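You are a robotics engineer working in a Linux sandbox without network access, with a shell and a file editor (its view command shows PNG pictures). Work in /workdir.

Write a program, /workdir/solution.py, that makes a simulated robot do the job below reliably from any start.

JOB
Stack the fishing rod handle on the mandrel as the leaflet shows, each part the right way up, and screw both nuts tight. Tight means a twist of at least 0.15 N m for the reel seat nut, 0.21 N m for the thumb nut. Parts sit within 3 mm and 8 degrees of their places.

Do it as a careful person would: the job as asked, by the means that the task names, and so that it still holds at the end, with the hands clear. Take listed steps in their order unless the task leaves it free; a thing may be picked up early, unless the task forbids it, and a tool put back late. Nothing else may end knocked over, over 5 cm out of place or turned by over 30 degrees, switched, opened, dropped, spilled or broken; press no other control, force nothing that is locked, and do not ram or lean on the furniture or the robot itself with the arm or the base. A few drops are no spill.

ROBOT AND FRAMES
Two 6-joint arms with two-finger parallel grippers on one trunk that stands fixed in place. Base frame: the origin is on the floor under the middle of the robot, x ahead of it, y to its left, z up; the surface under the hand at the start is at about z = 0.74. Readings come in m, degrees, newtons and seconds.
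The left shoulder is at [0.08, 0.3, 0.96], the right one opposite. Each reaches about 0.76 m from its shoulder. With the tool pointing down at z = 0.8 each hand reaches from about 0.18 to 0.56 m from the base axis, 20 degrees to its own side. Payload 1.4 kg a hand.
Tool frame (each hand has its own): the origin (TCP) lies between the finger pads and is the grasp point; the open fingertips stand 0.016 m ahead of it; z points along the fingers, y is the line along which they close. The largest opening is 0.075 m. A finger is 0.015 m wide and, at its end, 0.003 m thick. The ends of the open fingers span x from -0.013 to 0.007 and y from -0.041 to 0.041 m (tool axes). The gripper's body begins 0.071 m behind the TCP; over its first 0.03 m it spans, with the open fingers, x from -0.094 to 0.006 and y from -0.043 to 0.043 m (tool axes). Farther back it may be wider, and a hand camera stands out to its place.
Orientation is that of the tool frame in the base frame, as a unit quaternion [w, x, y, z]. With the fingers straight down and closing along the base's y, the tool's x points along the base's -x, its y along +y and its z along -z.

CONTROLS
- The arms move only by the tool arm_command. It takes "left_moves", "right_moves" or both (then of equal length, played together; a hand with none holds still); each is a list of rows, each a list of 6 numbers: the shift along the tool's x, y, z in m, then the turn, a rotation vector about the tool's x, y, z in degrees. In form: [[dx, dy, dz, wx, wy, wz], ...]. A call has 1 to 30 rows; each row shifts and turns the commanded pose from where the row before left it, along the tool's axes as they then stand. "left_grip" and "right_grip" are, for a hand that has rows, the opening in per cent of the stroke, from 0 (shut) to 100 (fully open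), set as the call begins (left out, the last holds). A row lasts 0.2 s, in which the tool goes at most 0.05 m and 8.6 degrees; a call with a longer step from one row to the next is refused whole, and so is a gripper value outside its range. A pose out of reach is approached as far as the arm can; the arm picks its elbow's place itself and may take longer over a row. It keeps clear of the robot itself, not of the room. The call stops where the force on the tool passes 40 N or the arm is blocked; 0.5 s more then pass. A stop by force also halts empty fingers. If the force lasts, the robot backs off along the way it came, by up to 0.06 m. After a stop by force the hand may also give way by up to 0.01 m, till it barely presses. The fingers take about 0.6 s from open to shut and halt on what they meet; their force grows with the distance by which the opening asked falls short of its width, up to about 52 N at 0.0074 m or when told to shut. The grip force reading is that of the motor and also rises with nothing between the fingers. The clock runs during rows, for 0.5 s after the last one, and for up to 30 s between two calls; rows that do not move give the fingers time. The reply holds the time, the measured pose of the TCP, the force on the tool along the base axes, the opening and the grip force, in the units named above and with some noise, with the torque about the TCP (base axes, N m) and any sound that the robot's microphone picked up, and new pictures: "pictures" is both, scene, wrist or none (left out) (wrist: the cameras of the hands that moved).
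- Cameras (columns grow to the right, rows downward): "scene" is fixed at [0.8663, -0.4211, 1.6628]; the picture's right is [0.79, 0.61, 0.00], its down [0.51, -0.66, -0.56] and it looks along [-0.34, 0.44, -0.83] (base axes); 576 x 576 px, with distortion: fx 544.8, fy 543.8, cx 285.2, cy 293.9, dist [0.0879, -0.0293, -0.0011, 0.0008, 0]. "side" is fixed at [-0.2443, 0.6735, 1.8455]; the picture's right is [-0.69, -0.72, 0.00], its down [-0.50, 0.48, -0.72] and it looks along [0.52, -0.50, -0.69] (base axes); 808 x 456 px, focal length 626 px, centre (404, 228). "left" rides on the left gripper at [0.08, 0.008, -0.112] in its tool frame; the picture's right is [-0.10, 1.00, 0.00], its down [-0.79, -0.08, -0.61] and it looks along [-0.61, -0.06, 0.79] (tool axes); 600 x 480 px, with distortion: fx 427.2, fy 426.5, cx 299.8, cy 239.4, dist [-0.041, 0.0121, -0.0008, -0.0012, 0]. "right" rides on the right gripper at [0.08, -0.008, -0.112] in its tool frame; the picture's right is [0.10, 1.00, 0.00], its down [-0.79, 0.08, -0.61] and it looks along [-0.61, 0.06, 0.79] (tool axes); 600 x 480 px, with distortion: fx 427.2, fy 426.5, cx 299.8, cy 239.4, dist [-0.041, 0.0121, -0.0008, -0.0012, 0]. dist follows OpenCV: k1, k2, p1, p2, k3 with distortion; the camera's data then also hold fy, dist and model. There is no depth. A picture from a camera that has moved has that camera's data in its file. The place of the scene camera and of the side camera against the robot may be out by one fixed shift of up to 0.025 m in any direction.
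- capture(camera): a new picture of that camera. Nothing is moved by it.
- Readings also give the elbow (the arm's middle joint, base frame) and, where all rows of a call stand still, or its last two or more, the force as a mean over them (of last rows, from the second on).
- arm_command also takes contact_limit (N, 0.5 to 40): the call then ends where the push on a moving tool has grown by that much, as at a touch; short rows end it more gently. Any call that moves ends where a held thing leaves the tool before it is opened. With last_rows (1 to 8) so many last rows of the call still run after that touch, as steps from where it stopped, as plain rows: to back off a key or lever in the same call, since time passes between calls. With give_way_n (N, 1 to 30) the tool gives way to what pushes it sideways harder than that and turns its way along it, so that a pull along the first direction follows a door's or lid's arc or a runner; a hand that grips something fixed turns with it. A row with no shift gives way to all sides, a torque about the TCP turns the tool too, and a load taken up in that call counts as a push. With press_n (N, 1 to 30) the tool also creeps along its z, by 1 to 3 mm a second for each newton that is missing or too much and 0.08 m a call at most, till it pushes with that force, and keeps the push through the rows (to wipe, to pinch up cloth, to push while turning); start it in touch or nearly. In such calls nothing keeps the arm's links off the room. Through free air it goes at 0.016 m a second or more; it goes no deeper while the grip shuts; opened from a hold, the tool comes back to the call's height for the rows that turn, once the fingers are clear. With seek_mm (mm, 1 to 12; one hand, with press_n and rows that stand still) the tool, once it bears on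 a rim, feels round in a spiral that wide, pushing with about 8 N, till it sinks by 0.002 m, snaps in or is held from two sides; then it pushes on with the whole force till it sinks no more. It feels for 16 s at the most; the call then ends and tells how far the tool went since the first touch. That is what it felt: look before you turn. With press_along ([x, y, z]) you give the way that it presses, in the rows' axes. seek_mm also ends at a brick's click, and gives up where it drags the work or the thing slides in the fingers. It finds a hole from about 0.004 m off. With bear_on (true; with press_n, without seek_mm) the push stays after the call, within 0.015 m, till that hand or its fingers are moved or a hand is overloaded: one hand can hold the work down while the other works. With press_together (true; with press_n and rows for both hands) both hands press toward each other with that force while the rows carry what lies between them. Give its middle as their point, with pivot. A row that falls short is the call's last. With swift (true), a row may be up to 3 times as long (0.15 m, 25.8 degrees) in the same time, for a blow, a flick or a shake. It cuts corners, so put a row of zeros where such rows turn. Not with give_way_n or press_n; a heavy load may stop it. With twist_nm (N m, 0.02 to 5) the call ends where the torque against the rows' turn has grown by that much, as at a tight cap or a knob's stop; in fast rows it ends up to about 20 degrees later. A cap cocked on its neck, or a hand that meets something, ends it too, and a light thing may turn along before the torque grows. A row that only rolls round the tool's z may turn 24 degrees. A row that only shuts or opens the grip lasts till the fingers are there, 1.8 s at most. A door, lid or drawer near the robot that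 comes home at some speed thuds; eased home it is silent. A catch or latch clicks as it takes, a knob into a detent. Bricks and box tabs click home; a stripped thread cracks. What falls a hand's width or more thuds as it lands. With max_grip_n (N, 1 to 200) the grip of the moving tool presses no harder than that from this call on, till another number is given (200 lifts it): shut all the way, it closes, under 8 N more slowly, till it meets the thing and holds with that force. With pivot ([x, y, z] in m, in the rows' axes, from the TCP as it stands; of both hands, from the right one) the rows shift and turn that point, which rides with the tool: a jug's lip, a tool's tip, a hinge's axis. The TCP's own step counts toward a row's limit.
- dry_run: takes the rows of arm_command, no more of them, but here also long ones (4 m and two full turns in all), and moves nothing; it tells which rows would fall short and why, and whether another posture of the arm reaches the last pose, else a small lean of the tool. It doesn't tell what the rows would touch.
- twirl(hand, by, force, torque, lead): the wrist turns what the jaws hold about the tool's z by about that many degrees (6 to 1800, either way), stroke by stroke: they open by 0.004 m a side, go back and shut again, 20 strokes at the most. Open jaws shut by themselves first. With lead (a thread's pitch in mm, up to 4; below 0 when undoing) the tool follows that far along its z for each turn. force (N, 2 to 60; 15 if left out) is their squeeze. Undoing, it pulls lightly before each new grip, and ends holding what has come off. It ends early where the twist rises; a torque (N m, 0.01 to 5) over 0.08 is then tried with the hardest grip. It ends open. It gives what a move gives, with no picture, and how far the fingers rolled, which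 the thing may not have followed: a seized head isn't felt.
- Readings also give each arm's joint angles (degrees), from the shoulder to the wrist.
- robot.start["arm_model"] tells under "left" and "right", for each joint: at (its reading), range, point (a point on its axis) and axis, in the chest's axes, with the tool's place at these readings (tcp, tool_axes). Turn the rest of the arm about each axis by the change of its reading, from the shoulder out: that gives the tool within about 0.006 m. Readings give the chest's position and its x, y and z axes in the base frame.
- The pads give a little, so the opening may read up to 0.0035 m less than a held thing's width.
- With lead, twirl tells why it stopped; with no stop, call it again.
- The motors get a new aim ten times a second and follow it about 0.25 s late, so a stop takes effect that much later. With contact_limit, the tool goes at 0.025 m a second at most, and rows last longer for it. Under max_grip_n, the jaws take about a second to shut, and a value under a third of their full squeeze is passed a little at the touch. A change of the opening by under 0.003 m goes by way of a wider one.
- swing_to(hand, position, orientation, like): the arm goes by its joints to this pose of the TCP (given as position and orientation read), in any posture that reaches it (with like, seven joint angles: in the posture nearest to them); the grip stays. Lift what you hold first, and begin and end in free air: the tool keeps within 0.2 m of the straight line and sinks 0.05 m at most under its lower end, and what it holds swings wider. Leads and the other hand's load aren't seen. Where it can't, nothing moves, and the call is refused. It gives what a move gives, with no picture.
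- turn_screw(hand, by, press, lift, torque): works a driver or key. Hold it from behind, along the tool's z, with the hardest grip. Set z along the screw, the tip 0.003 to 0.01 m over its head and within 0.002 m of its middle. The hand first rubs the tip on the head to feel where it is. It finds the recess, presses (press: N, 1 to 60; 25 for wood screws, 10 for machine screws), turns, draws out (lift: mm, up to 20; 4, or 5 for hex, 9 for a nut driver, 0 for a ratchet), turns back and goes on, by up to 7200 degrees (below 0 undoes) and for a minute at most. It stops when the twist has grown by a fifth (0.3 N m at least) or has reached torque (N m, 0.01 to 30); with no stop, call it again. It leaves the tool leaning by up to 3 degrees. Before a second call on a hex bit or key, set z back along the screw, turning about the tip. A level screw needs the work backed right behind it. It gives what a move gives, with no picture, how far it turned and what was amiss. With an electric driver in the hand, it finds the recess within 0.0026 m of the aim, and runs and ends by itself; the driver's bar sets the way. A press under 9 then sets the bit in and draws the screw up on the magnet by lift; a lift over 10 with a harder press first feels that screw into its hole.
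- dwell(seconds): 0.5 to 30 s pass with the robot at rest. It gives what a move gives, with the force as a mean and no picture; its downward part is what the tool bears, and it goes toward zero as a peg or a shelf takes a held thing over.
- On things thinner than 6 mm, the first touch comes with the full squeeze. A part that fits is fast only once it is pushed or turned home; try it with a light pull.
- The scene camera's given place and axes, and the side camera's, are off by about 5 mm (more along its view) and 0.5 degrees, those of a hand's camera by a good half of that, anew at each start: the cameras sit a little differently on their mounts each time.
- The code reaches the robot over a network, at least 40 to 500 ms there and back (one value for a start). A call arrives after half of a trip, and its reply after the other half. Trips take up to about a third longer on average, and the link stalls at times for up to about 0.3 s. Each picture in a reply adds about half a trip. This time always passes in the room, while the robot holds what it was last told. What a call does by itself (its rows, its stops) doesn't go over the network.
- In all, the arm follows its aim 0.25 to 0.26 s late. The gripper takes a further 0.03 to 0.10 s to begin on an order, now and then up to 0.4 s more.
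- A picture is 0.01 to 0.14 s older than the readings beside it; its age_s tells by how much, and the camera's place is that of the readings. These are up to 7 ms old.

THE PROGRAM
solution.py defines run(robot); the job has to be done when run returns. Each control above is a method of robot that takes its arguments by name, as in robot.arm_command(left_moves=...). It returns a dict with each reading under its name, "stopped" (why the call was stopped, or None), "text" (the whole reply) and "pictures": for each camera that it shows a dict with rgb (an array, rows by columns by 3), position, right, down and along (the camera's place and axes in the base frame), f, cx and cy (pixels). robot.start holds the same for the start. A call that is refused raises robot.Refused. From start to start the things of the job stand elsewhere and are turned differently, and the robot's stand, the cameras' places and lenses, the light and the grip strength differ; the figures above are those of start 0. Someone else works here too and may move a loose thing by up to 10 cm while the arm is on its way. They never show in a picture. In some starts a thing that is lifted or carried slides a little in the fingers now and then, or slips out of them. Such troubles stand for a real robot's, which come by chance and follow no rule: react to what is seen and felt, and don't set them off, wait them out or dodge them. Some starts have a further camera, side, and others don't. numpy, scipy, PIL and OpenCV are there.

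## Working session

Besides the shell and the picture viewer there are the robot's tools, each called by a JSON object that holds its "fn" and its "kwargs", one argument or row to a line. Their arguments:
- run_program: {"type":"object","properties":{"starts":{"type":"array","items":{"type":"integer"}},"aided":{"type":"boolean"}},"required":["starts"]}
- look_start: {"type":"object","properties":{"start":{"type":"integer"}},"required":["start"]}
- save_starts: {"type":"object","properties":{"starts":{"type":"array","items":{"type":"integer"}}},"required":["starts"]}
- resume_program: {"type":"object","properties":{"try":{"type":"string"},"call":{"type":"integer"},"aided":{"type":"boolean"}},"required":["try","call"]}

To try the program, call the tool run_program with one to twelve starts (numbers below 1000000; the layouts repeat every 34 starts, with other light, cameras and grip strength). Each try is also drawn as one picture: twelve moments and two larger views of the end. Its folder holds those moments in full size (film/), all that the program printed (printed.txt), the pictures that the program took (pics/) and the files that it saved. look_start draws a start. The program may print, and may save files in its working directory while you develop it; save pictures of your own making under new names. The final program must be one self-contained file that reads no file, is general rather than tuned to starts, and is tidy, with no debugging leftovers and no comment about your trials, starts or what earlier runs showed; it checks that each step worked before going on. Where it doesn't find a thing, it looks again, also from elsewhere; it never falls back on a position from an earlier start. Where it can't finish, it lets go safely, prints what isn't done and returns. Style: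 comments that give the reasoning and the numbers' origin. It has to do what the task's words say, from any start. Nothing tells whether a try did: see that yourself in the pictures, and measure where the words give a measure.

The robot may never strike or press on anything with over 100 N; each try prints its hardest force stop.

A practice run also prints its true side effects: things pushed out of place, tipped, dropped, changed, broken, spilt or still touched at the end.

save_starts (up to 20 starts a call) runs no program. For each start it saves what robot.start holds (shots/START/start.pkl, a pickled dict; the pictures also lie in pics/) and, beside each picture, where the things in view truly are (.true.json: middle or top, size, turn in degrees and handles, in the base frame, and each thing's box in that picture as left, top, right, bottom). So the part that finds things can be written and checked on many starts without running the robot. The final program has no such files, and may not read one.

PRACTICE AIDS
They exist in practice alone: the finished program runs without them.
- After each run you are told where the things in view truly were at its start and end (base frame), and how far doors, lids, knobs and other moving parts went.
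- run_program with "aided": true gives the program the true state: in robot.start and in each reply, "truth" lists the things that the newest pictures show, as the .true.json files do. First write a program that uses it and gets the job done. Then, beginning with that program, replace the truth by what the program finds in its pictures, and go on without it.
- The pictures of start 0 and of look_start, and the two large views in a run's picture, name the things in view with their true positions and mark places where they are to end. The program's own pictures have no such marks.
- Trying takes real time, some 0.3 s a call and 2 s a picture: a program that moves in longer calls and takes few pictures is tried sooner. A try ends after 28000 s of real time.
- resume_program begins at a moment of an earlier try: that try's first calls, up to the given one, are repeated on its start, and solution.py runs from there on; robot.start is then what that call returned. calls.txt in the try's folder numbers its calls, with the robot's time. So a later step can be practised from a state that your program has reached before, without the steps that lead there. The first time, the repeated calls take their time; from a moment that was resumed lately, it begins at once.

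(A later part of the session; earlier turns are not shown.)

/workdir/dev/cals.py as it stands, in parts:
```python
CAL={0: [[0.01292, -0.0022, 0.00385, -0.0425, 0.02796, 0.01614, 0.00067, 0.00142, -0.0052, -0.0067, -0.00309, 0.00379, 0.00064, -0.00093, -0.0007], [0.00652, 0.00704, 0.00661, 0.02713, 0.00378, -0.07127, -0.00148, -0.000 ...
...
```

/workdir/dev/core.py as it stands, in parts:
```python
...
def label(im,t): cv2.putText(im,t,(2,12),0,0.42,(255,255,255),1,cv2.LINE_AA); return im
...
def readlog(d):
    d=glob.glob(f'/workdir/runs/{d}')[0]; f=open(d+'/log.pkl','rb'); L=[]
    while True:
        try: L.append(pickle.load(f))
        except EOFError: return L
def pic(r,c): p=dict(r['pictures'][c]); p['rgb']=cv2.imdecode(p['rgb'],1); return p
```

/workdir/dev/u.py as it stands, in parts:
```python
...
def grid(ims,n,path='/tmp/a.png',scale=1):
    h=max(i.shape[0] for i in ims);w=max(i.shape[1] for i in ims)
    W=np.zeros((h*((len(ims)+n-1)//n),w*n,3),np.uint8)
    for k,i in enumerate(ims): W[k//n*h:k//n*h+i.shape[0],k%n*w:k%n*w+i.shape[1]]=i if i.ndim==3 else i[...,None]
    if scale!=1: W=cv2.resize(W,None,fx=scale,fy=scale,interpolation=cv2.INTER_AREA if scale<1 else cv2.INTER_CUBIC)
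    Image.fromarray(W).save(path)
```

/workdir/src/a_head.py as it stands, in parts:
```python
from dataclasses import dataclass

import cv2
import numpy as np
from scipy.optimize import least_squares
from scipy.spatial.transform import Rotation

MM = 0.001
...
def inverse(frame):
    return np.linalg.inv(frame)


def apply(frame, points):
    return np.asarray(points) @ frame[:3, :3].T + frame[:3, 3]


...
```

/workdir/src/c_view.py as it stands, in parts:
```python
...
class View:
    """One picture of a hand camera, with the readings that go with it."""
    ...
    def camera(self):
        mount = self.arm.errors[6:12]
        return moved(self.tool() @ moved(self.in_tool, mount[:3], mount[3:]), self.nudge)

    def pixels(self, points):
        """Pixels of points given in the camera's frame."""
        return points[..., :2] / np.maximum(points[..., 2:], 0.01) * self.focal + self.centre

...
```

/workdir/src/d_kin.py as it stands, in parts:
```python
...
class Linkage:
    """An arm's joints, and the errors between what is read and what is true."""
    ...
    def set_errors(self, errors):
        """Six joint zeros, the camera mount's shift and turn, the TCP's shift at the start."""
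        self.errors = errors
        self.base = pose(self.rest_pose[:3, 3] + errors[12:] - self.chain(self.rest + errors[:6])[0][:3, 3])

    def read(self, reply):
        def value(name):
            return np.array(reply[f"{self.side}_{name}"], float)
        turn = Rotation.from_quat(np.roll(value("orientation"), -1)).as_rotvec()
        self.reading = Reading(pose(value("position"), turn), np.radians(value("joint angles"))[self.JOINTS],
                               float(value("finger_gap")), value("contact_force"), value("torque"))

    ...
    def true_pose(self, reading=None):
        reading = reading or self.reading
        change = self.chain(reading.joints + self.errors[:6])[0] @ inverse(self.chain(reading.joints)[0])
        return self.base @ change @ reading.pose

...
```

{"fn": "run_program", "kwargs": {
  "starts": [1,2,4,5,6,7,9,10,11,12],
  "aided": true
}}

```text
start 1: the program ran to its end; ended at 53 s after 28 calls; force stops 0; side effects: none; picture: runs/015_start1/film.png
truly, at the start (base frame, m): butt cap middle [0.57, 0.25, 0.758], turned -82.0 degrees; dark burl ring middle [0.641, 0.392, 0.755], turned -82.0 degrees; cork ring middle [0.561, 0.315, 0.762], turned -82.0 degrees; green burl ring middle [0.659, 0.263, 0.755], turned -82.0 degrees; cork ring middle [0.552, 0.379, 0.762], turned -82.0 degrees; red burl ring middle [0.65, 0.327, 0.755], turned -82.0 degrees; trim ring middle [0.434, -0.197, 0.753], turned -90.0 degrees; reel seat middle [0.524, -0.261, 0.793], turned -90.0 degrees; wooden insert middle [0.379, 0.035, 0.759], turned -56.0 degrees; sliding hood middle [0.434, -0.262, 0.755], turned -90.0 degrees; cushion ring middle [0.49, -0.132, 0.759], turned -90.0 degrees; tapered foregrip middle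 [0.605, 0.321, 0.764], turned -82.0 degrees; winding check middle [0.479, -0.197, 0.753], turned -90.0 degrees; clamp washer middle [0.433, -0.132, 0.758], turned -90.0 degrees; reel seat nut middle [0.527, -0.196, 0.754], turned -90.0 degrees; thumb nut middle [0.495, -0.061, 0.747], turned -79.0 degrees
truly, at the end (base frame, m): butt cap middle [0.57, 0.25, 0.758], turned -82.0 degrees; dark burl ring middle [0.641, 0.392, 0.755], turned -82.0 degrees; cork ring middle [0.561, 0.315, 0.762], turned -82.0 degrees; green burl ring middle [0.659, 0.263, 0.755], turned -82.0 degrees; cork ring middle [0.552, 0.379, 0.762], turned -82.0 degrees; red burl ring middle [0.65, 0.327, 0.755], turned -82.0 degrees; trim ring middle [0.434, -0.197, 0.753], turned -90.0 degrees; reel seat middle [0.524, -0.261, 0.793], turned -90.0 degrees; wooden insert middle [0.379, 0.035, 0.759], turned -56.0 degrees; sliding hood middle [0.434, -0.262, 0.755], turned -90.0 degrees; cushion ring middle [0.49, -0.132, 0.759], turned -90.0 degrees; tapered foregrip middle [0.605, 0.321, 0.764], turned -82.0 degrees; winding check middle [0.479, -0.197, 0.753], turned -90.0 degrees; clamp washer middle [0.433, -0.132, 0.758], turned -90.0 degrees; reel seat nut middle [0.527, -0.196, 0.754], turned -90.0 degrees; thumb nut middle [0.495, -0.061, 0.747], turned -79.0 degrees

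start 2: the program ran to its end; ended at 73 s after 28 calls; force stops 0; side effects: none; picture: runs/015_start2/film.png
truly, at the start (base frame, m): butt cap middle [0.558, 0.209, 0.758], turned -75.0 degrees; dark burl ring middle [0.611, 0.358, 0.755], turned -75.0 degrees; cork ring middle [0.541, 0.271, 0.762], turned -75.0 degrees; green burl ring middle [0.645, 0.232, 0.755], turned -75.0 degrees; cork ring middle [0.524, 0.334, 0.762], turned -75.0 degrees; red burl ring middle [0.628, 0.295, 0.755], turned -75.0 degrees; trim ring middle [0.418, -0.204, 0.753], turned -81.0 degrees; reel seat middle [0.517, -0.254, 0.793], turned -81.0 degrees; wooden insert middle [0.383, 0.166, 0.759], turned -117.0 degrees; sliding hood middle [0.429, -0.268, 0.755], turned -81.0 degrees; cushion ring middle [0.464, -0.131, 0.759], turned -81.0 degrees; tapered foregrip middle [0.585, 0.283, 0.764], turned -75.0 degrees; winding check middle [0.463, -0.197, 0.753], turned -81.0 degrees; clamp washer middle [0.408, -0.14, 0.758], turned -81.0 degrees; reel seat nut middle [0.51, -0.189, 0.754], turned -81.0 degrees; thumb nut middle [0.345, 0.035, 0.747], turned -122.0 degrees
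truly, at the end (base frame, m): butt cap middle [0.558, 0.209, 0.758], turned -75.0 degrees; dark burl ring middle [0.611, 0.358, 0.755], turned -75.0 degrees; cork ring middle [0.541, 0.271, 0.762], turned -75.0 degrees; green burl ring middle [0.645, 0.232, 0.755], turned -75.0 degrees; cork ring middle [0.524, 0.334, 0.762], turned -75.0 degrees; red burl ring middle [0.628, 0.295, 0.755], turned -75.0 degrees; trim ring middle [0.418, -0.204, 0.753], turned -81.0 degrees; reel seat middle [0.517, -0.254, 0.793], turned -81.0 degrees; wooden insert middle [0.383, 0.166, 0.759], turned -117.0 degrees; sliding hood middle [0.429, -0.268, 0.755], turned -81.0 degrees; cushion ring middle [0.464, -0.131, 0.759], turned -81.0 degrees; tapered foregrip middle [0.585, 0.283, 0.764], turned -75.0 degrees; winding check middle [0.463, -0.197, 0.753], turned -81.0 degrees; clamp washer middle [0.408, -0.14, 0.758], turned -81.0 degrees; reel seat nut middle [0.51, -0.189, 0.754], turned -81.0 degrees; thumb nut middle [0.345, 0.035, 0.747], turned -122.0 degrees

start 4: the program ran to its end; ended at 53 s after 28 calls; force stops 0; side effects: none; picture: runs/015_start4/film.png
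truly, at the start (base frame, m): butt cap middle [0.371, 0.242, 0.758], turned -66.0 degrees; dark burl ring middle [0.4, 0.397, 0.755], turned -66.0 degrees; cork ring middle [0.345, 0.301, 0.762], turned -66.0 degrees; green burl ring middle [0.453, 0.278, 0.755], turned -66.0 degrees; cork ring middle [0.318, 0.36, 0.762], turned -66.0 degrees; red burl ring middle [0.427, 0.337, 0.755], turned -66.0 degrees; trim ring middle [0.425, -0.203, 0.753], turned -94.0 degrees; reel seat middle [0.51, -0.274, 0.793], turned -94.0 degrees; wooden insert middle [0.39, 0.042, 0.759], turned -81.0 degrees; sliding hood middle [0.42, -0.268, 0.755], turned -94.0 degrees; cushion ring middle [0.486, -0.142, 0.759], turned -94.0 degrees; tapered foregrip middle [0.386, 0.319, 0.764], turned -66.0 degrees; winding check middle [0.47, -0.206, 0.753], turned -94.0 degrees; clamp washer middle [0.429, -0.138, 0.758], turned -94.0 degrees; reel seat nut middle [0.518, -0.209, 0.754], turned -94.0 degrees; thumb nut middle [0.403, -0.003, 0.747], turned -91.0 degrees
truly, at the end (base frame, m): butt cap middle [0.371, 0.242, 0.758], turned -66.0 degrees; dark burl ring middle [0.4, 0.397, 0.755], turned -66.0 degrees; cork ring middle [0.345, 0.301, 0.762], turned -66.0 degrees; green burl ring middle [0.453, 0.278, 0.755], turned -66.0 degrees; cork ring middle [0.318, 0.36, 0.762], turned -66.0 degrees; red burl ring middle [0.427, 0.337, 0.755], turned -66.0 degrees; trim ring middle [0.425, -0.203, 0.753], turned -94.0 degrees; reel seat middle [0.51, -0.274, 0.793], turned -94.0 degrees; wooden insert middle [0.39, 0.042, 0.759], turned -81.0 degrees; sliding hood middle [0.42, -0.268, 0.755], turned -94.0 degrees; cushion ring middle [0.486, -0.142, 0.759], turned -94.0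 degrees; tapered foregrip middle [0.386, 0.319, 0.764], turned -66.0 degrees; winding check middle [0.47, -0.206, 0.753], turned -94.0 degrees; clamp washer middle [0.429, -0.138, 0.758], turned -94.0 degrees; reel seat nut middle [0.518, -0.209, 0.754], turned -94.0 degrees; thumb nut middle [0.403, -0.003, 0.747], turned -91.0 degrees

start 5: the program ran to its end; ended at 53 s after 28 calls; force stops 0; side effects: none; picture: runs/015_start5/film.png
truly, at the start (base frame, m): butt cap middle [0.438, 0.244, 0.758], turned -98.0 degrees; dark burl ring middle [0.545, 0.36, 0.755], turned -98.0 degrees; cork ring middle [0.447, 0.308, 0.762], turned -98.0 degrees; green burl ring middle [0.527, 0.231, 0.755], turned -98.0 degrees; cork ring middle [0.456, 0.372, 0.762], turned -98.0 degrees; red burl ring middle [0.536, 0.296, 0.755], turned -98.0 degrees; trim ring middle [0.468, -0.2, 0.753], turned -77.0 degrees; reel seat middle [0.571, -0.243, 0.793], turned -77.0 degrees; wooden insert middle [0.382, 0.06, 0.759], turned -69.0 degrees; sliding hood middle [0.483, -0.263, 0.755], turned -77.0 degrees; cushion ring middle [0.509, -0.124, 0.759], turned -77.0 degrees; tapered foregrip middle [0.491, 0.302, 0.764], turned -98.0 degrees; winding check middle [0.512, -0.19, 0.753], turned -77.0 degrees; clamp washer middle [0.453, -0.137, 0.758], turned -77.0 degrees; reel seat nut middle [0.559, -0.179, 0.754], turned -77.0 degrees; thumb nut middle [0.581, 0.027, 0.747], turned -78.0 degrees
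truly, at the end (base frame, m): butt cap middle [0.438, 0.244, 0.758], turned -98.0 degrees; dark burl ring middle [0.545, 0.36, 0.755], turned -98.0 degrees; cork ring middle [0.447, 0.308, 0.762], turned -98.0 degrees; green burl ring middle [0.527, 0.231, 0.755], turned -98.0 degrees; cork ring middle [0.456, 0.372, 0.762], turned -98.0 degrees; red burl ring middle [0.536, 0.296, 0.755], turned -98.0 degrees; trim ring middle [0.468, -0.2, 0.753], turned -77.0 degrees; reel seat middle [0.571, -0.243, 0.793], turned -77.0 degrees; wooden insert middle [0.382, 0.06, 0.759], turned -69.0 degrees; sliding hood middle [0.483, -0.263, 0.755], turned -77.0 degrees; cushion ring middle [0.509, -0.124, 0.759], turned -77.0 degrees; tapered foregrip middle [0.491, 0.302, 0.764], turned -98.0 degrees; winding check middle [0.512, -0.19, 0.753], turned -77.0 degrees; clamp washer middle [0.453, -0.137, 0.758], turned -77.0 degrees; reel seat nut middle [0.559, -0.179, 0.754], turned -77.0 degrees; thumb nut middle [0.581, 0.027, 0.747], turned -78.0 degrees

start 6: the program ran to its end; ended at 56 s after 28 calls; force stops 0; side effects: none; picture: runs/015_start6/film.png
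truly, at the start (base frame, m): butt cap middle [0.408, 0.272, 0.758], turned -110.0 degrees; dark burl ring middle [0.537, 0.363, 0.755], turned -110.0 degrees; cork ring middle [0.43, 0.333, 0.762], turned -110.0 degrees; green burl ring middle [0.493, 0.241, 0.755], turned -110.0 degrees; cork ring middle [0.453, 0.394, 0.762], turned -110.0 degrees; red burl ring middle [0.515, 0.302, 0.755], turned -110.0 degrees; trim ring middle [0.467, -0.211, 0.753], turned -70.0 degrees; reel seat middle [0.574, -0.242, 0.793], turned -70.0 degrees; wooden insert middle [0.351, 0.04, 0.759], turned -52.0 degrees; sliding hood middle [0.489, -0.272, 0.755], turned -70.0 degrees; cushion ring middle [0.499, -0.13, 0.759], turned -70.0 degrees; tapered foregrip middle [0.473, 0.317, 0.764], turned -110.0 degrees; winding check middle [0.51, -0.196, 0.753], turned -70.0 degrees; clamp washer middle [0.445, -0.149, 0.758], turned -70.0 degrees; reel seat nut middle [0.555, -0.179, 0.754], turned -70.0 degrees; thumb nut middle [0.582, 0.019, 0.747], turned -78.0 degrees
truly, at the end (base frame, m): butt cap middle [0.408, 0.272, 0.758], turned -110.0 degrees; dark burl ring middle [0.537, 0.363, 0.755], turned -110.0 degrees; cork ring middle [0.43, 0.333, 0.762], turned -110.0 degrees; green burl ring middle [0.493, 0.241, 0.755], turned -110.0 degrees; cork ring middle [0.453, 0.394, 0.762], turned -110.0 degrees; red burl ring middle [0.515, 0.302, 0.755], turned -110.0 degrees; trim ring middle [0.467, -0.211, 0.753], turned -70.0 degrees; reel seat middle [0.574, -0.242, 0.793], turned -70.0 degrees; wooden insert middle [0.351, 0.04, 0.759], turned -52.0 degrees; sliding hood middle [0.489, -0.272, 0.755], turned -70.0 degrees; cushion ring middle [0.499, -0.13, 0.759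], turned -70.0 degrees; tapered foregrip middle [0.473, 0.317, 0.764], turned -110.0 degrees; winding check middle [0.51, -0.196, 0.753], turned -70.0 degrees; clamp washer middle [0.445, -0.149, 0.758], turned -70.0 degrees; reel seat nut middle [0.555, -0.179, 0.754], turned -70.0 degrees; thumb nut middle [0.582, 0.019, 0.747], turned -78.0 degrees

start 7: the program ran to its end; ended at 53 s after 28 calls; force stops 0; side effects: none; picture: runs/015_start7/film.png
truly, at the start (base frame, m): butt cap middle [0.463, 0.295, 0.758], turned -113.0 degrees; dark burl ring middle [0.596, 0.379, 0.755], turned -113.0 degrees; cork ring middle [0.488, 0.355, 0.762], turned -113.0 degrees; green burl ring middle [0.545, 0.26, 0.755], turned -113.0 degrees; cork ring middle [0.514, 0.415, 0.762], turned -113.0 degrees; red burl ring middle [0.571, 0.32, 0.755], turned -113.0 degrees; trim ring middle [0.429, -0.212, 0.753], turned -102.0 degrees; reel seat middle [0.503, -0.295, 0.793], turned -102.0 degrees; wooden insert middle [0.352, 0.081, 0.759], turned -124.0 degrees; sliding hood middle [0.415, -0.276, 0.755], turned -102.0 degrees; cushion ring middle [0.499, -0.161, 0.759], turned -102.0 degrees; tapered foregrip middle [0.529, 0.337, 0.764], turned -113.0 degrees; winding check middle [0.473, -0.222, 0.753], turned -102.0 degrees; clamp washer middle [0.443, -0.149, 0.758], turned -102.0 degrees; reel seat nut middle [0.52, -0.232, 0.754], turned -102.0 degrees; thumb nut middle [0.402, -0.011, 0.747], turned -109.0 degrees
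truly, at the end (base frame, m): butt cap middle [0.463, 0.295, 0.758], turned -113.0 degrees; dark burl ring middle [0.596, 0.379, 0.755], turned -113.0 degrees; cork ring middle [0.488, 0.355, 0.762], turned -113.0 degrees; green burl ring middle [0.545, 0.26, 0.755], turned -113.0 degrees; cork ring middle [0.514, 0.415, 0.762], turned -113.0 degrees; red burl ring middle [0.571, 0.32, 0.755], turned -113.0 degrees; trim ring middle [0.429, -0.212, 0.753], turned -102.0 degrees; reel seat middle [0.503, -0.295, 0.793], turned -102.0 degrees; wooden insert middle [0.352, 0.081, 0.759], turned -124.0 degrees; sliding hood middle [0.415, -0.276, 0.755], turned -102.0 degrees; cushion ring middle [0.499, -0.161, 0.759], turned -102.0 degrees; tapered foregrip middle [0.529, 0.337, 0.764], turned -113.0 degrees; winding check middle [0.473, -0.222, 0.753], turned -102.0 degrees; clamp washer middle [0.443, -0.149, 0.758], turned -102.0 degrees; reel seat nut middle [0.52, -0.232, 0.754], turned -102.0 degrees; thumb nut middle [0.402, -0.011, 0.747], turned -109.0 degrees

start 9: the program ran to its end; ended at 68 s after 28 calls; force stops 0; side effects: none; picture: runs/015_start9/film.png
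truly, at the start (base frame, m): butt cap middle [0.518, 0.284, 0.758], turned -113.0 degrees; dark burl ring middle [0.651, 0.369, 0.755], turned -113.0 degrees; cork ring middle [0.543, 0.344, 0.762], turned -113.0 degrees; green burl ring middle [0.601, 0.249, 0.755], turned -113.0 degrees; cork ring middle [0.568, 0.404, 0.762], turned -113.0 degrees; red burl ring middle [0.626, 0.309, 0.755], turned -113.0 degrees; trim ring middle [0.396, -0.206, 0.753], turned -74.0 degrees; reel seat middle [0.501, -0.243, 0.793], turned -74.0 degrees; wooden insert middle [0.495, 0.177, 0.759], turned -94.0 degrees; sliding hood middle [0.414, -0.268, 0.755], turned -74.0 degrees; cushion ring middle [0.433, -0.127, 0.759], turned -74.0 degrees; tapered foregrip middle [0.585, 0.326, 0.764], turned -113.0 degrees; winding check middle [0.439, -0.193, 0.753], turned -74.0 degrees; clamp washer middle [0.378, -0.143, 0.758], turned -74.0 degrees; reel seat nut middle [0.485, -0.18, 0.754], turned -74.0 degrees; thumb nut middle [0.371, 0.056, 0.747], turned -78.0 degrees
truly, at the end (base frame, m): butt cap middle [0.518, 0.284, 0.758], turned -113.0 degrees; dark burl ring middle [0.651, 0.369, 0.755], turned -113.0 degrees; cork ring middle [0.543, 0.344, 0.762], turned -113.0 degrees; green burl ring middle [0.601, 0.249, 0.755], turned -113.0 degrees; cork ring middle [0.568, 0.404, 0.762], turned -113.0 degrees; red burl ring middle [0.626, 0.309, 0.755], turned -113.0 degrees; trim ring middle [0.396, -0.206, 0.753], turned -74.0 degrees; reel seat middle [0.501, -0.243, 0.793], turned -74.0 degrees; wooden insert middle [0.495, 0.177, 0.759], turned -94.0 degrees; sliding hood middle [0.414, -0.268, 0.755], turned -74.0 degrees; cushion ring middle [0.433, -0.127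, 0.759], turned -74.0 degrees; tapered foregrip middle [0.585, 0.326, 0.764], turned -113.0 degrees; winding check middle [0.439, -0.193, 0.753], turned -74.0 degrees; clamp washer middle [0.378, -0.143, 0.758], turned -74.0 degrees; reel seat nut middle [0.485, -0.18, 0.754], turned -74.0 degrees; thumb nut middle [0.371, 0.056, 0.747], turned -78.0 degrees

start 10: the program ran to its end; ended at 59 s after 28 calls; force stops 0; side effects: none; picture: runs/015_start10/film.png
truly, at the start (base frame, m): butt cap middle [0.534, 0.216, 0.758], turned -86.0 degrees; dark burl ring middle [0.615, 0.352, 0.755], turned -86.0 degrees; cork ring middle [0.53, 0.281, 0.762], turned -86.0 degrees; green burl ring middle [0.623, 0.222, 0.755], turned -86.0 degrees; cork ring middle [0.526, 0.346, 0.762], turned -86.0 degrees; red burl ring middle [0.619, 0.287, 0.755], turned -86.0 degrees; trim ring middle [0.419, -0.213, 0.753], turned -68.0 degrees; reel seat middle [0.526, -0.239, 0.793], turned -68.0 degrees; wooden insert middle [0.429, 0.186, 0.759], turned -66.0 degrees; sliding hood middle [0.443, -0.273, 0.755], turned -68.0 degrees; cushion ring middle [0.447, -0.131, 0.759], turned -68.0 degrees; tapered foregrip middle [0.575, 0.284, 0.764], turned -86.0 degrees; winding check middle [0.46, -0.196, 0.753], turned -68.0 degrees; clamp washer middle [0.394, -0.152, 0.758], turned -68.0 degrees; reel seat nut middle [0.505, -0.178, 0.754], turned -68.0 degrees; thumb nut middle [0.343, 0.019, 0.747], turned -55.0 degrees
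truly, at the end (base frame, m): butt cap middle [0.534, 0.216, 0.758], turned -86.0 degrees; dark burl ring middle [0.615, 0.352, 0.755], turned -86.0 degrees; cork ring middle [0.53, 0.281, 0.762], turned -86.0 degrees; green burl ring middle [0.623, 0.222, 0.755], turned -86.0 degrees; cork ring middle [0.526, 0.346, 0.762], turned -86.0 degrees; red burl ring middle [0.619, 0.287, 0.755], turned -86.0 degrees; trim ring middle [0.419, -0.213, 0.753], turned -68.0 degrees; reel seat middle [0.526, -0.239, 0.793], turned -68.0 degrees; wooden insert middle [0.429, 0.186, 0.759], turned -66.0 degrees; sliding hood middle [0.443, -0.273, 0.755], turned -68.0 degrees; cushion ring middle [0.447, -0.131, 0.759], turned -68.0 degrees; tapered foregrip middle [0.575, 0.284, 0.764], turned -86.0 degrees; winding check middle [0.46, -0.196, 0.753], turned -68.0 degrees; clamp washer middle [0.394, -0.152, 0.758], turned -68.0 degrees; reel seat nut middle [0.505, -0.178, 0.754], turned -68.0 degrees; thumb nut middle [0.343, 0.019, 0.747], turned -55.0 degrees

start 11: the program ran to its end; ended at 59 s after 28 calls; force stops 0; side effects: none; picture: runs/015_start11/film.png
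truly, at the start (base frame, m): butt cap middle [0.454, 0.244, 0.758], turned -83.0 degrees; dark burl ring middle [0.527, 0.384, 0.755], turned -83.0 degrees; cork ring middle [0.446, 0.308, 0.762], turned -83.0 degrees; green burl ring middle [0.544, 0.255, 0.755], turned -83.0 degrees; cork ring middle [0.438, 0.373, 0.762], turned -83.0 degrees; red burl ring middle [0.535, 0.32, 0.755], turned -83.0 degrees; trim ring middle [0.41, -0.181, 0.753], turned -87.0 degrees; reel seat middle [0.502, -0.242, 0.793], turned -87.0 degrees; wooden insert middle [0.474, 0.153, 0.759], turned -87.0 degrees; sliding hood middle [0.413, -0.246, 0.755], turned -87.0 degrees; cushion ring middle [0.464, -0.114, 0.759], turned -87.0 degrees; tapered foregrip middle [0.491, 0.314, 0.764], turned -83.0 degrees; winding check middle [0.455, -0.179, 0.753], turned -87.0 degrees; clamp washer middle [0.407, -0.116, 0.758], turned -87.0 degrees; reel seat nut middle [0.503, -0.177, 0.754], turned -87.0 degrees; thumb nut middle [0.405, -0.038, 0.747], turned -95.0 degrees
truly, at the end (base frame, m): butt cap middle [0.454, 0.244, 0.758], turned -83.0 degrees; dark burl ring middle [0.527, 0.384, 0.755], turned -83.0 degrees; cork ring middle [0.446, 0.308, 0.762], turned -83.0 degrees; green burl ring middle [0.544, 0.255, 0.755], turned -83.0 degrees; cork ring middle [0.438, 0.373, 0.762], turned -83.0 degrees; red burl ring middle [0.535, 0.32, 0.755], turned -83.0 degrees; trim ring middle [0.41, -0.181, 0.753], turned -87.0 degrees; reel seat middle [0.502, -0.242, 0.793], turned -87.0 degrees; wooden insert middle [0.474, 0.153, 0.759], turned -87.0 degrees; sliding hood middle [0.413, -0.246, 0.755], turned -87.0 degrees; cushion ring middle [0.464, -0.114, 0.759], turned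 -87.0 degrees; tapered foregrip middle [0.491, 0.314, 0.764], turned -83.0 degrees; winding check middle [0.455, -0.179, 0.753], turned -87.0 degrees; clamp washer middle [0.407, -0.116, 0.758], turned -87.0 degrees; reel seat nut middle [0.503, -0.177, 0.754], turned -87.0 degrees; thumb nut middle [0.405, -0.038, 0.747], turned -95.0 degrees

start 12: the program ran to its end; ended at 56 s after 28 calls; force stops 0; side effects: none; picture: runs/015_start12/film.png
truly, at the start (base frame, m): butt cap middle [0.535, 0.25, 0.758], turned -88.0 degrees; dark burl ring middle [0.62, 0.383, 0.755], turned -88.0 degrees; cork ring middle [0.533, 0.315, 0.762], turned -88.0 degrees; green burl ring middle [0.625, 0.253, 0.755], turned -88.0 degrees; cork ring middle [0.53, 0.38, 0.762], turned -88.0 degrees; red burl ring middle [0.623, 0.318, 0.755], turned -88.0 degrees; trim ring middle [0.403, -0.196, 0.753], turned -80.0 degrees; reel seat middle [0.503, -0.244, 0.793], turned -80.0 degrees; wooden insert middle [0.523, 0.179, 0.759], turned -97.0 degrees; sliding hood middle [0.414, -0.26, 0.755], turned -80.0 degrees; cushion ring middle [0.448, -0.122, 0.759], turned -80.0 degrees; tapered foregrip middle [0.578, 0.316, 0.764], turned -88.0 degrees; winding check middle [0.447, -0.188, 0.753], turned -80.0 degrees; clamp washer middle [0.392, -0.132, 0.758], turned -80.0 degrees; reel seat nut middle [0.495, -0.18, 0.754], turned -80.0 degrees; thumb nut middle [0.35, 0.089, 0.747], turned -93.0 degrees
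truly, at the end (base frame, m): butt cap middle [0.535, 0.25, 0.758], turned -88.0 degrees; dark burl ring middle [0.62, 0.383, 0.755], turned -88.0 degrees; cork ring middle [0.533, 0.315, 0.762], turned -88.0 degrees; green burl ring middle [0.625, 0.253, 0.755], turned -88.0 degrees; cork ring middle [0.53, 0.38, 0.762], turned -88.0 degrees; red burl ring middle [0.623, 0.318, 0.755], turned -88.0 degrees; trim ring middle [0.403, -0.196, 0.753], turned -80.0 degrees; reel seat middle [0.503, -0.244, 0.793], turned -80.0 degrees; wooden insert middle [0.523, 0.179, 0.759], turned -97.0 degrees; sliding hood middle [0.414, -0.26, 0.755], turned -80.0 degrees; cushion ring middle [0.448, -0.122, 0.759], turned -80.0 degrees; tapered foregrip middle [0.578, 0.316, 0.764], turned -88.0 degrees; winding check middle [0.447, -0.188, 0.753], turned -80.0 degrees; clamp washer middle [0.392, -0.132, 0.758], turned -80.0 degrees; reel seat nut middle [0.495, -0.18, 0.754], turned -80.0 degrees; thumb nut middle [0.35, 0.089, 0.747], turned -93.0 degrees
```

```bash
cd /workdir && cat > /tmp/t5.py <<'E'
import sys; sys.path.insert(0,'/workdir/dev')
from core import *
L=readlog('015_start9'); ims=[]
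for i,(n,kw,r) in enumerate(L):
    for c in r['pictures']:
        if c in('left','right'): ims.append(label(np.ascontiguousarray(pic(r,c)['rgb'][::-1,::-1]),f'{i} {c}'))
grid(ims,6,scale=.42)
E
python3 /tmp/t5.py
```

```text
(no output)
```

View /tmp/a.png

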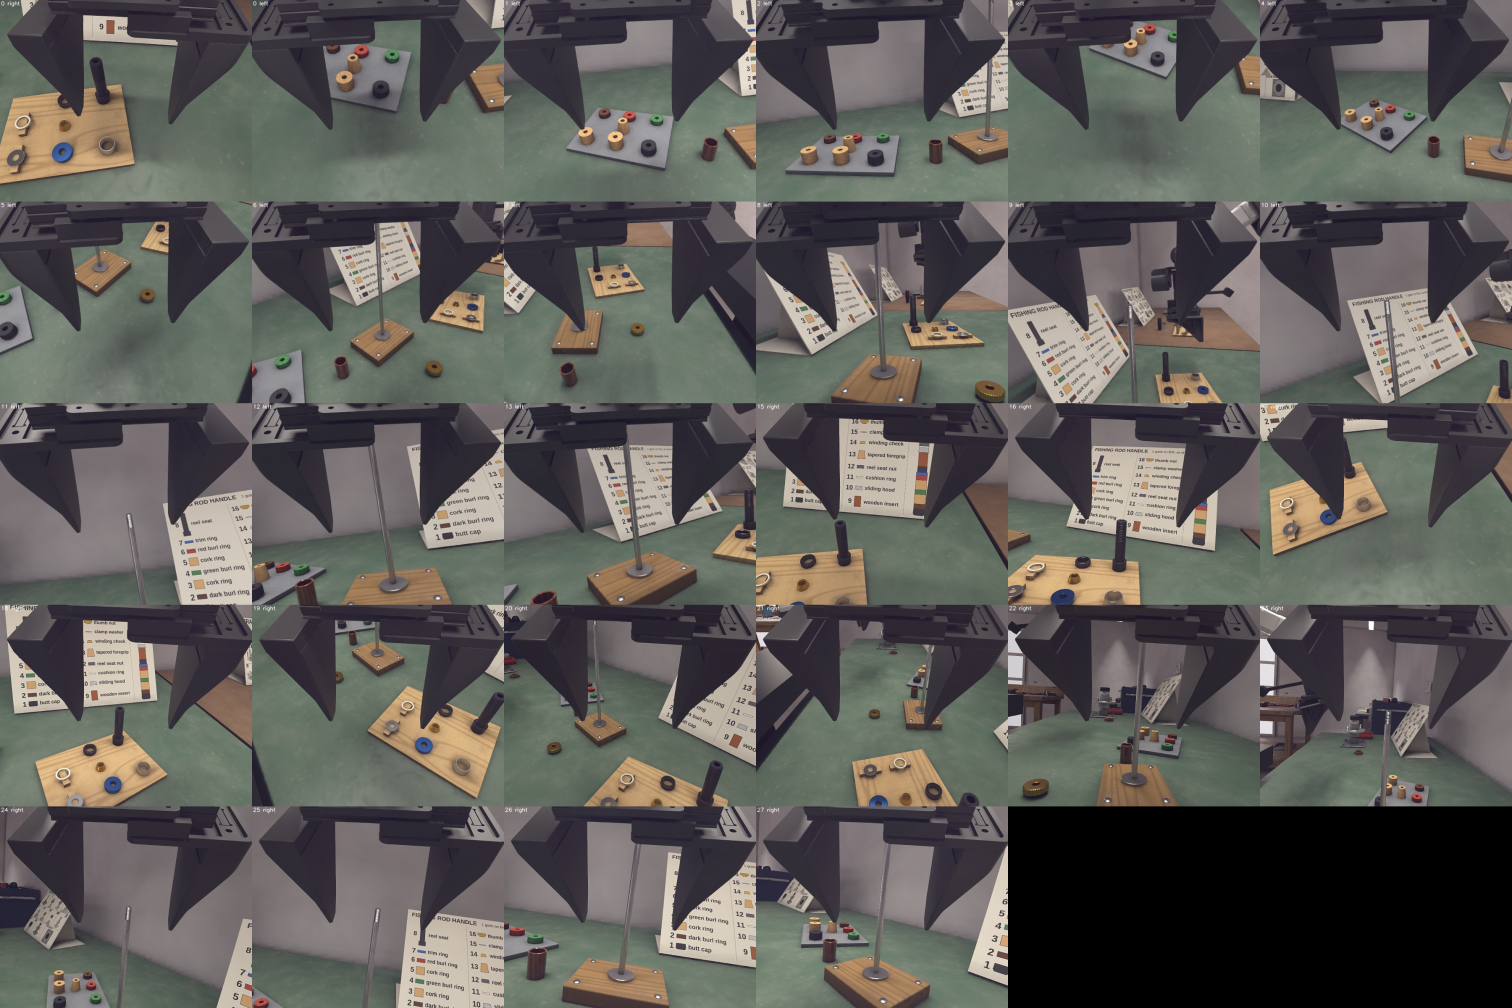

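```bash
cd /workdir && python3 - <<'E'
s=open('src/a_head.py').read()
s=s.replace("from dataclasses import dataclass\n","from dataclasses import dataclass\nfrom functools import lru_cache\nfrom itertools import product\n").replace("from scipy.spatial.transform","from scipy.spatial import ConvexHull\nfrom scipy.spatial.transform")
s+='''

class Hand:
    """The gripper as convex pieces in the tool frame, for sight lines and clearance."""

    # Cross-sections of a finger: tool z, far end in x, thickness (mm).
    SECTIONS = [(16, -5, 3), (-9, -27, 7), (-28, -50, 12), (-46, -94, 24), (-71, -94, 24)]
    # Rail, motor, camera stalk and camera: their spans in tool x, y and z (mm).
    BLOCKS = [((-94, 6), (-43, 43), (-92, -67)), ((-73, -15), (-29, 29), (-200, -92)),
              ((-15, 75), (-13, 13), (-133, -123)), ((75, 97), (-19, 19), (-137, -115))]

    def __init__(self, gap):
        pieces = [[(x, sign * (gap / MM / 2 + y), z) for z, far, thick in pair for x in (far, 6) for y in (0, thick)]
                  for pair in zip(self.SECTIONS, self.SECTIONS[1:]) for sign in (-1, 1)]
        pieces += [list(product(*spans)) for spans in self.BLOCKS]
        self.pieces = [np.array(piece) * MM for piece in pieces]
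        self.faces = [np.unique(ConvexHull(piece).equations.round(6), axis=0) for piece in self.pieces]

    def distance(self, points):
        """How far each point is at least from the hand."""
        return np.min([(points @ faces[:, :3].T + faces[:, 3]).max(1) for faces in self.faces], axis=0)

    def hides(self, points, eye, margin=0.7 * MM):
        hidden = np.zeros(len(points), bool)
        for faces in self.faces[:-2]:
            outside = points @ faces[:, :3].T + faces[:, 3] - margin
            rate = (eye - points) @ faces[:, :3].T + 1e-12
            crossing = -outside / rate
            enter, leave = np.where(rate < 0, crossing, 0).max(1), np.where(rate > 0, crossing, 1).min(1)
            hidden |= enter < leave
        return hidden


@lru_cache(maxsize=None)
def hand_model(gap_mm):
    return Hand(gap_mm * MM)
'''
open('src/a_head.py','w').write(s)
E
cat > /tmp/t6.py <<'E'
import sys; sys.path.insert(0,'/workdir/dev')
from core import *
exec(open('/workdir/dev/cals.py').read())
ims=[]
for run,s,ks in(('014_start3',3,(30,55,37,77)),('011_start8',8,(3,5))):
  L=readlog(run); st=L[0][2]; A={k:Linkage(st,k) for k in('left','right')}
  for a,e in zip(A.values(),CAL[s]): a.set_errors(np.array(e))
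  for i,(n,kw,r) in enumerate(L):
    if n!='capture':
        for a in A.values(): a.read(r)
    if i in ks:
        c=list(r['pictures'])[0]; v=View(A[c],pic(r,c)); im=np.clip(v.rgb*2,0,255).astype(np.uint8)
        for a in A.values():
            for p in Hand(a.reading.gap).pieces[:9 if a is v.arm else 12]:
                u=v.pixels(apply(inverse(v.camera())@a.true_pose(),p)); cv2.polylines(im,[cv2.convexHull(u.astype(np.int32))],True,(255,255,0) if a is v.arm else (255,0,0))
        ims.append(im[::-1,::-1])
grid(ims,3,scale=.75)
E
python3 /tmp/t6.py
```

```text
(no output)
```

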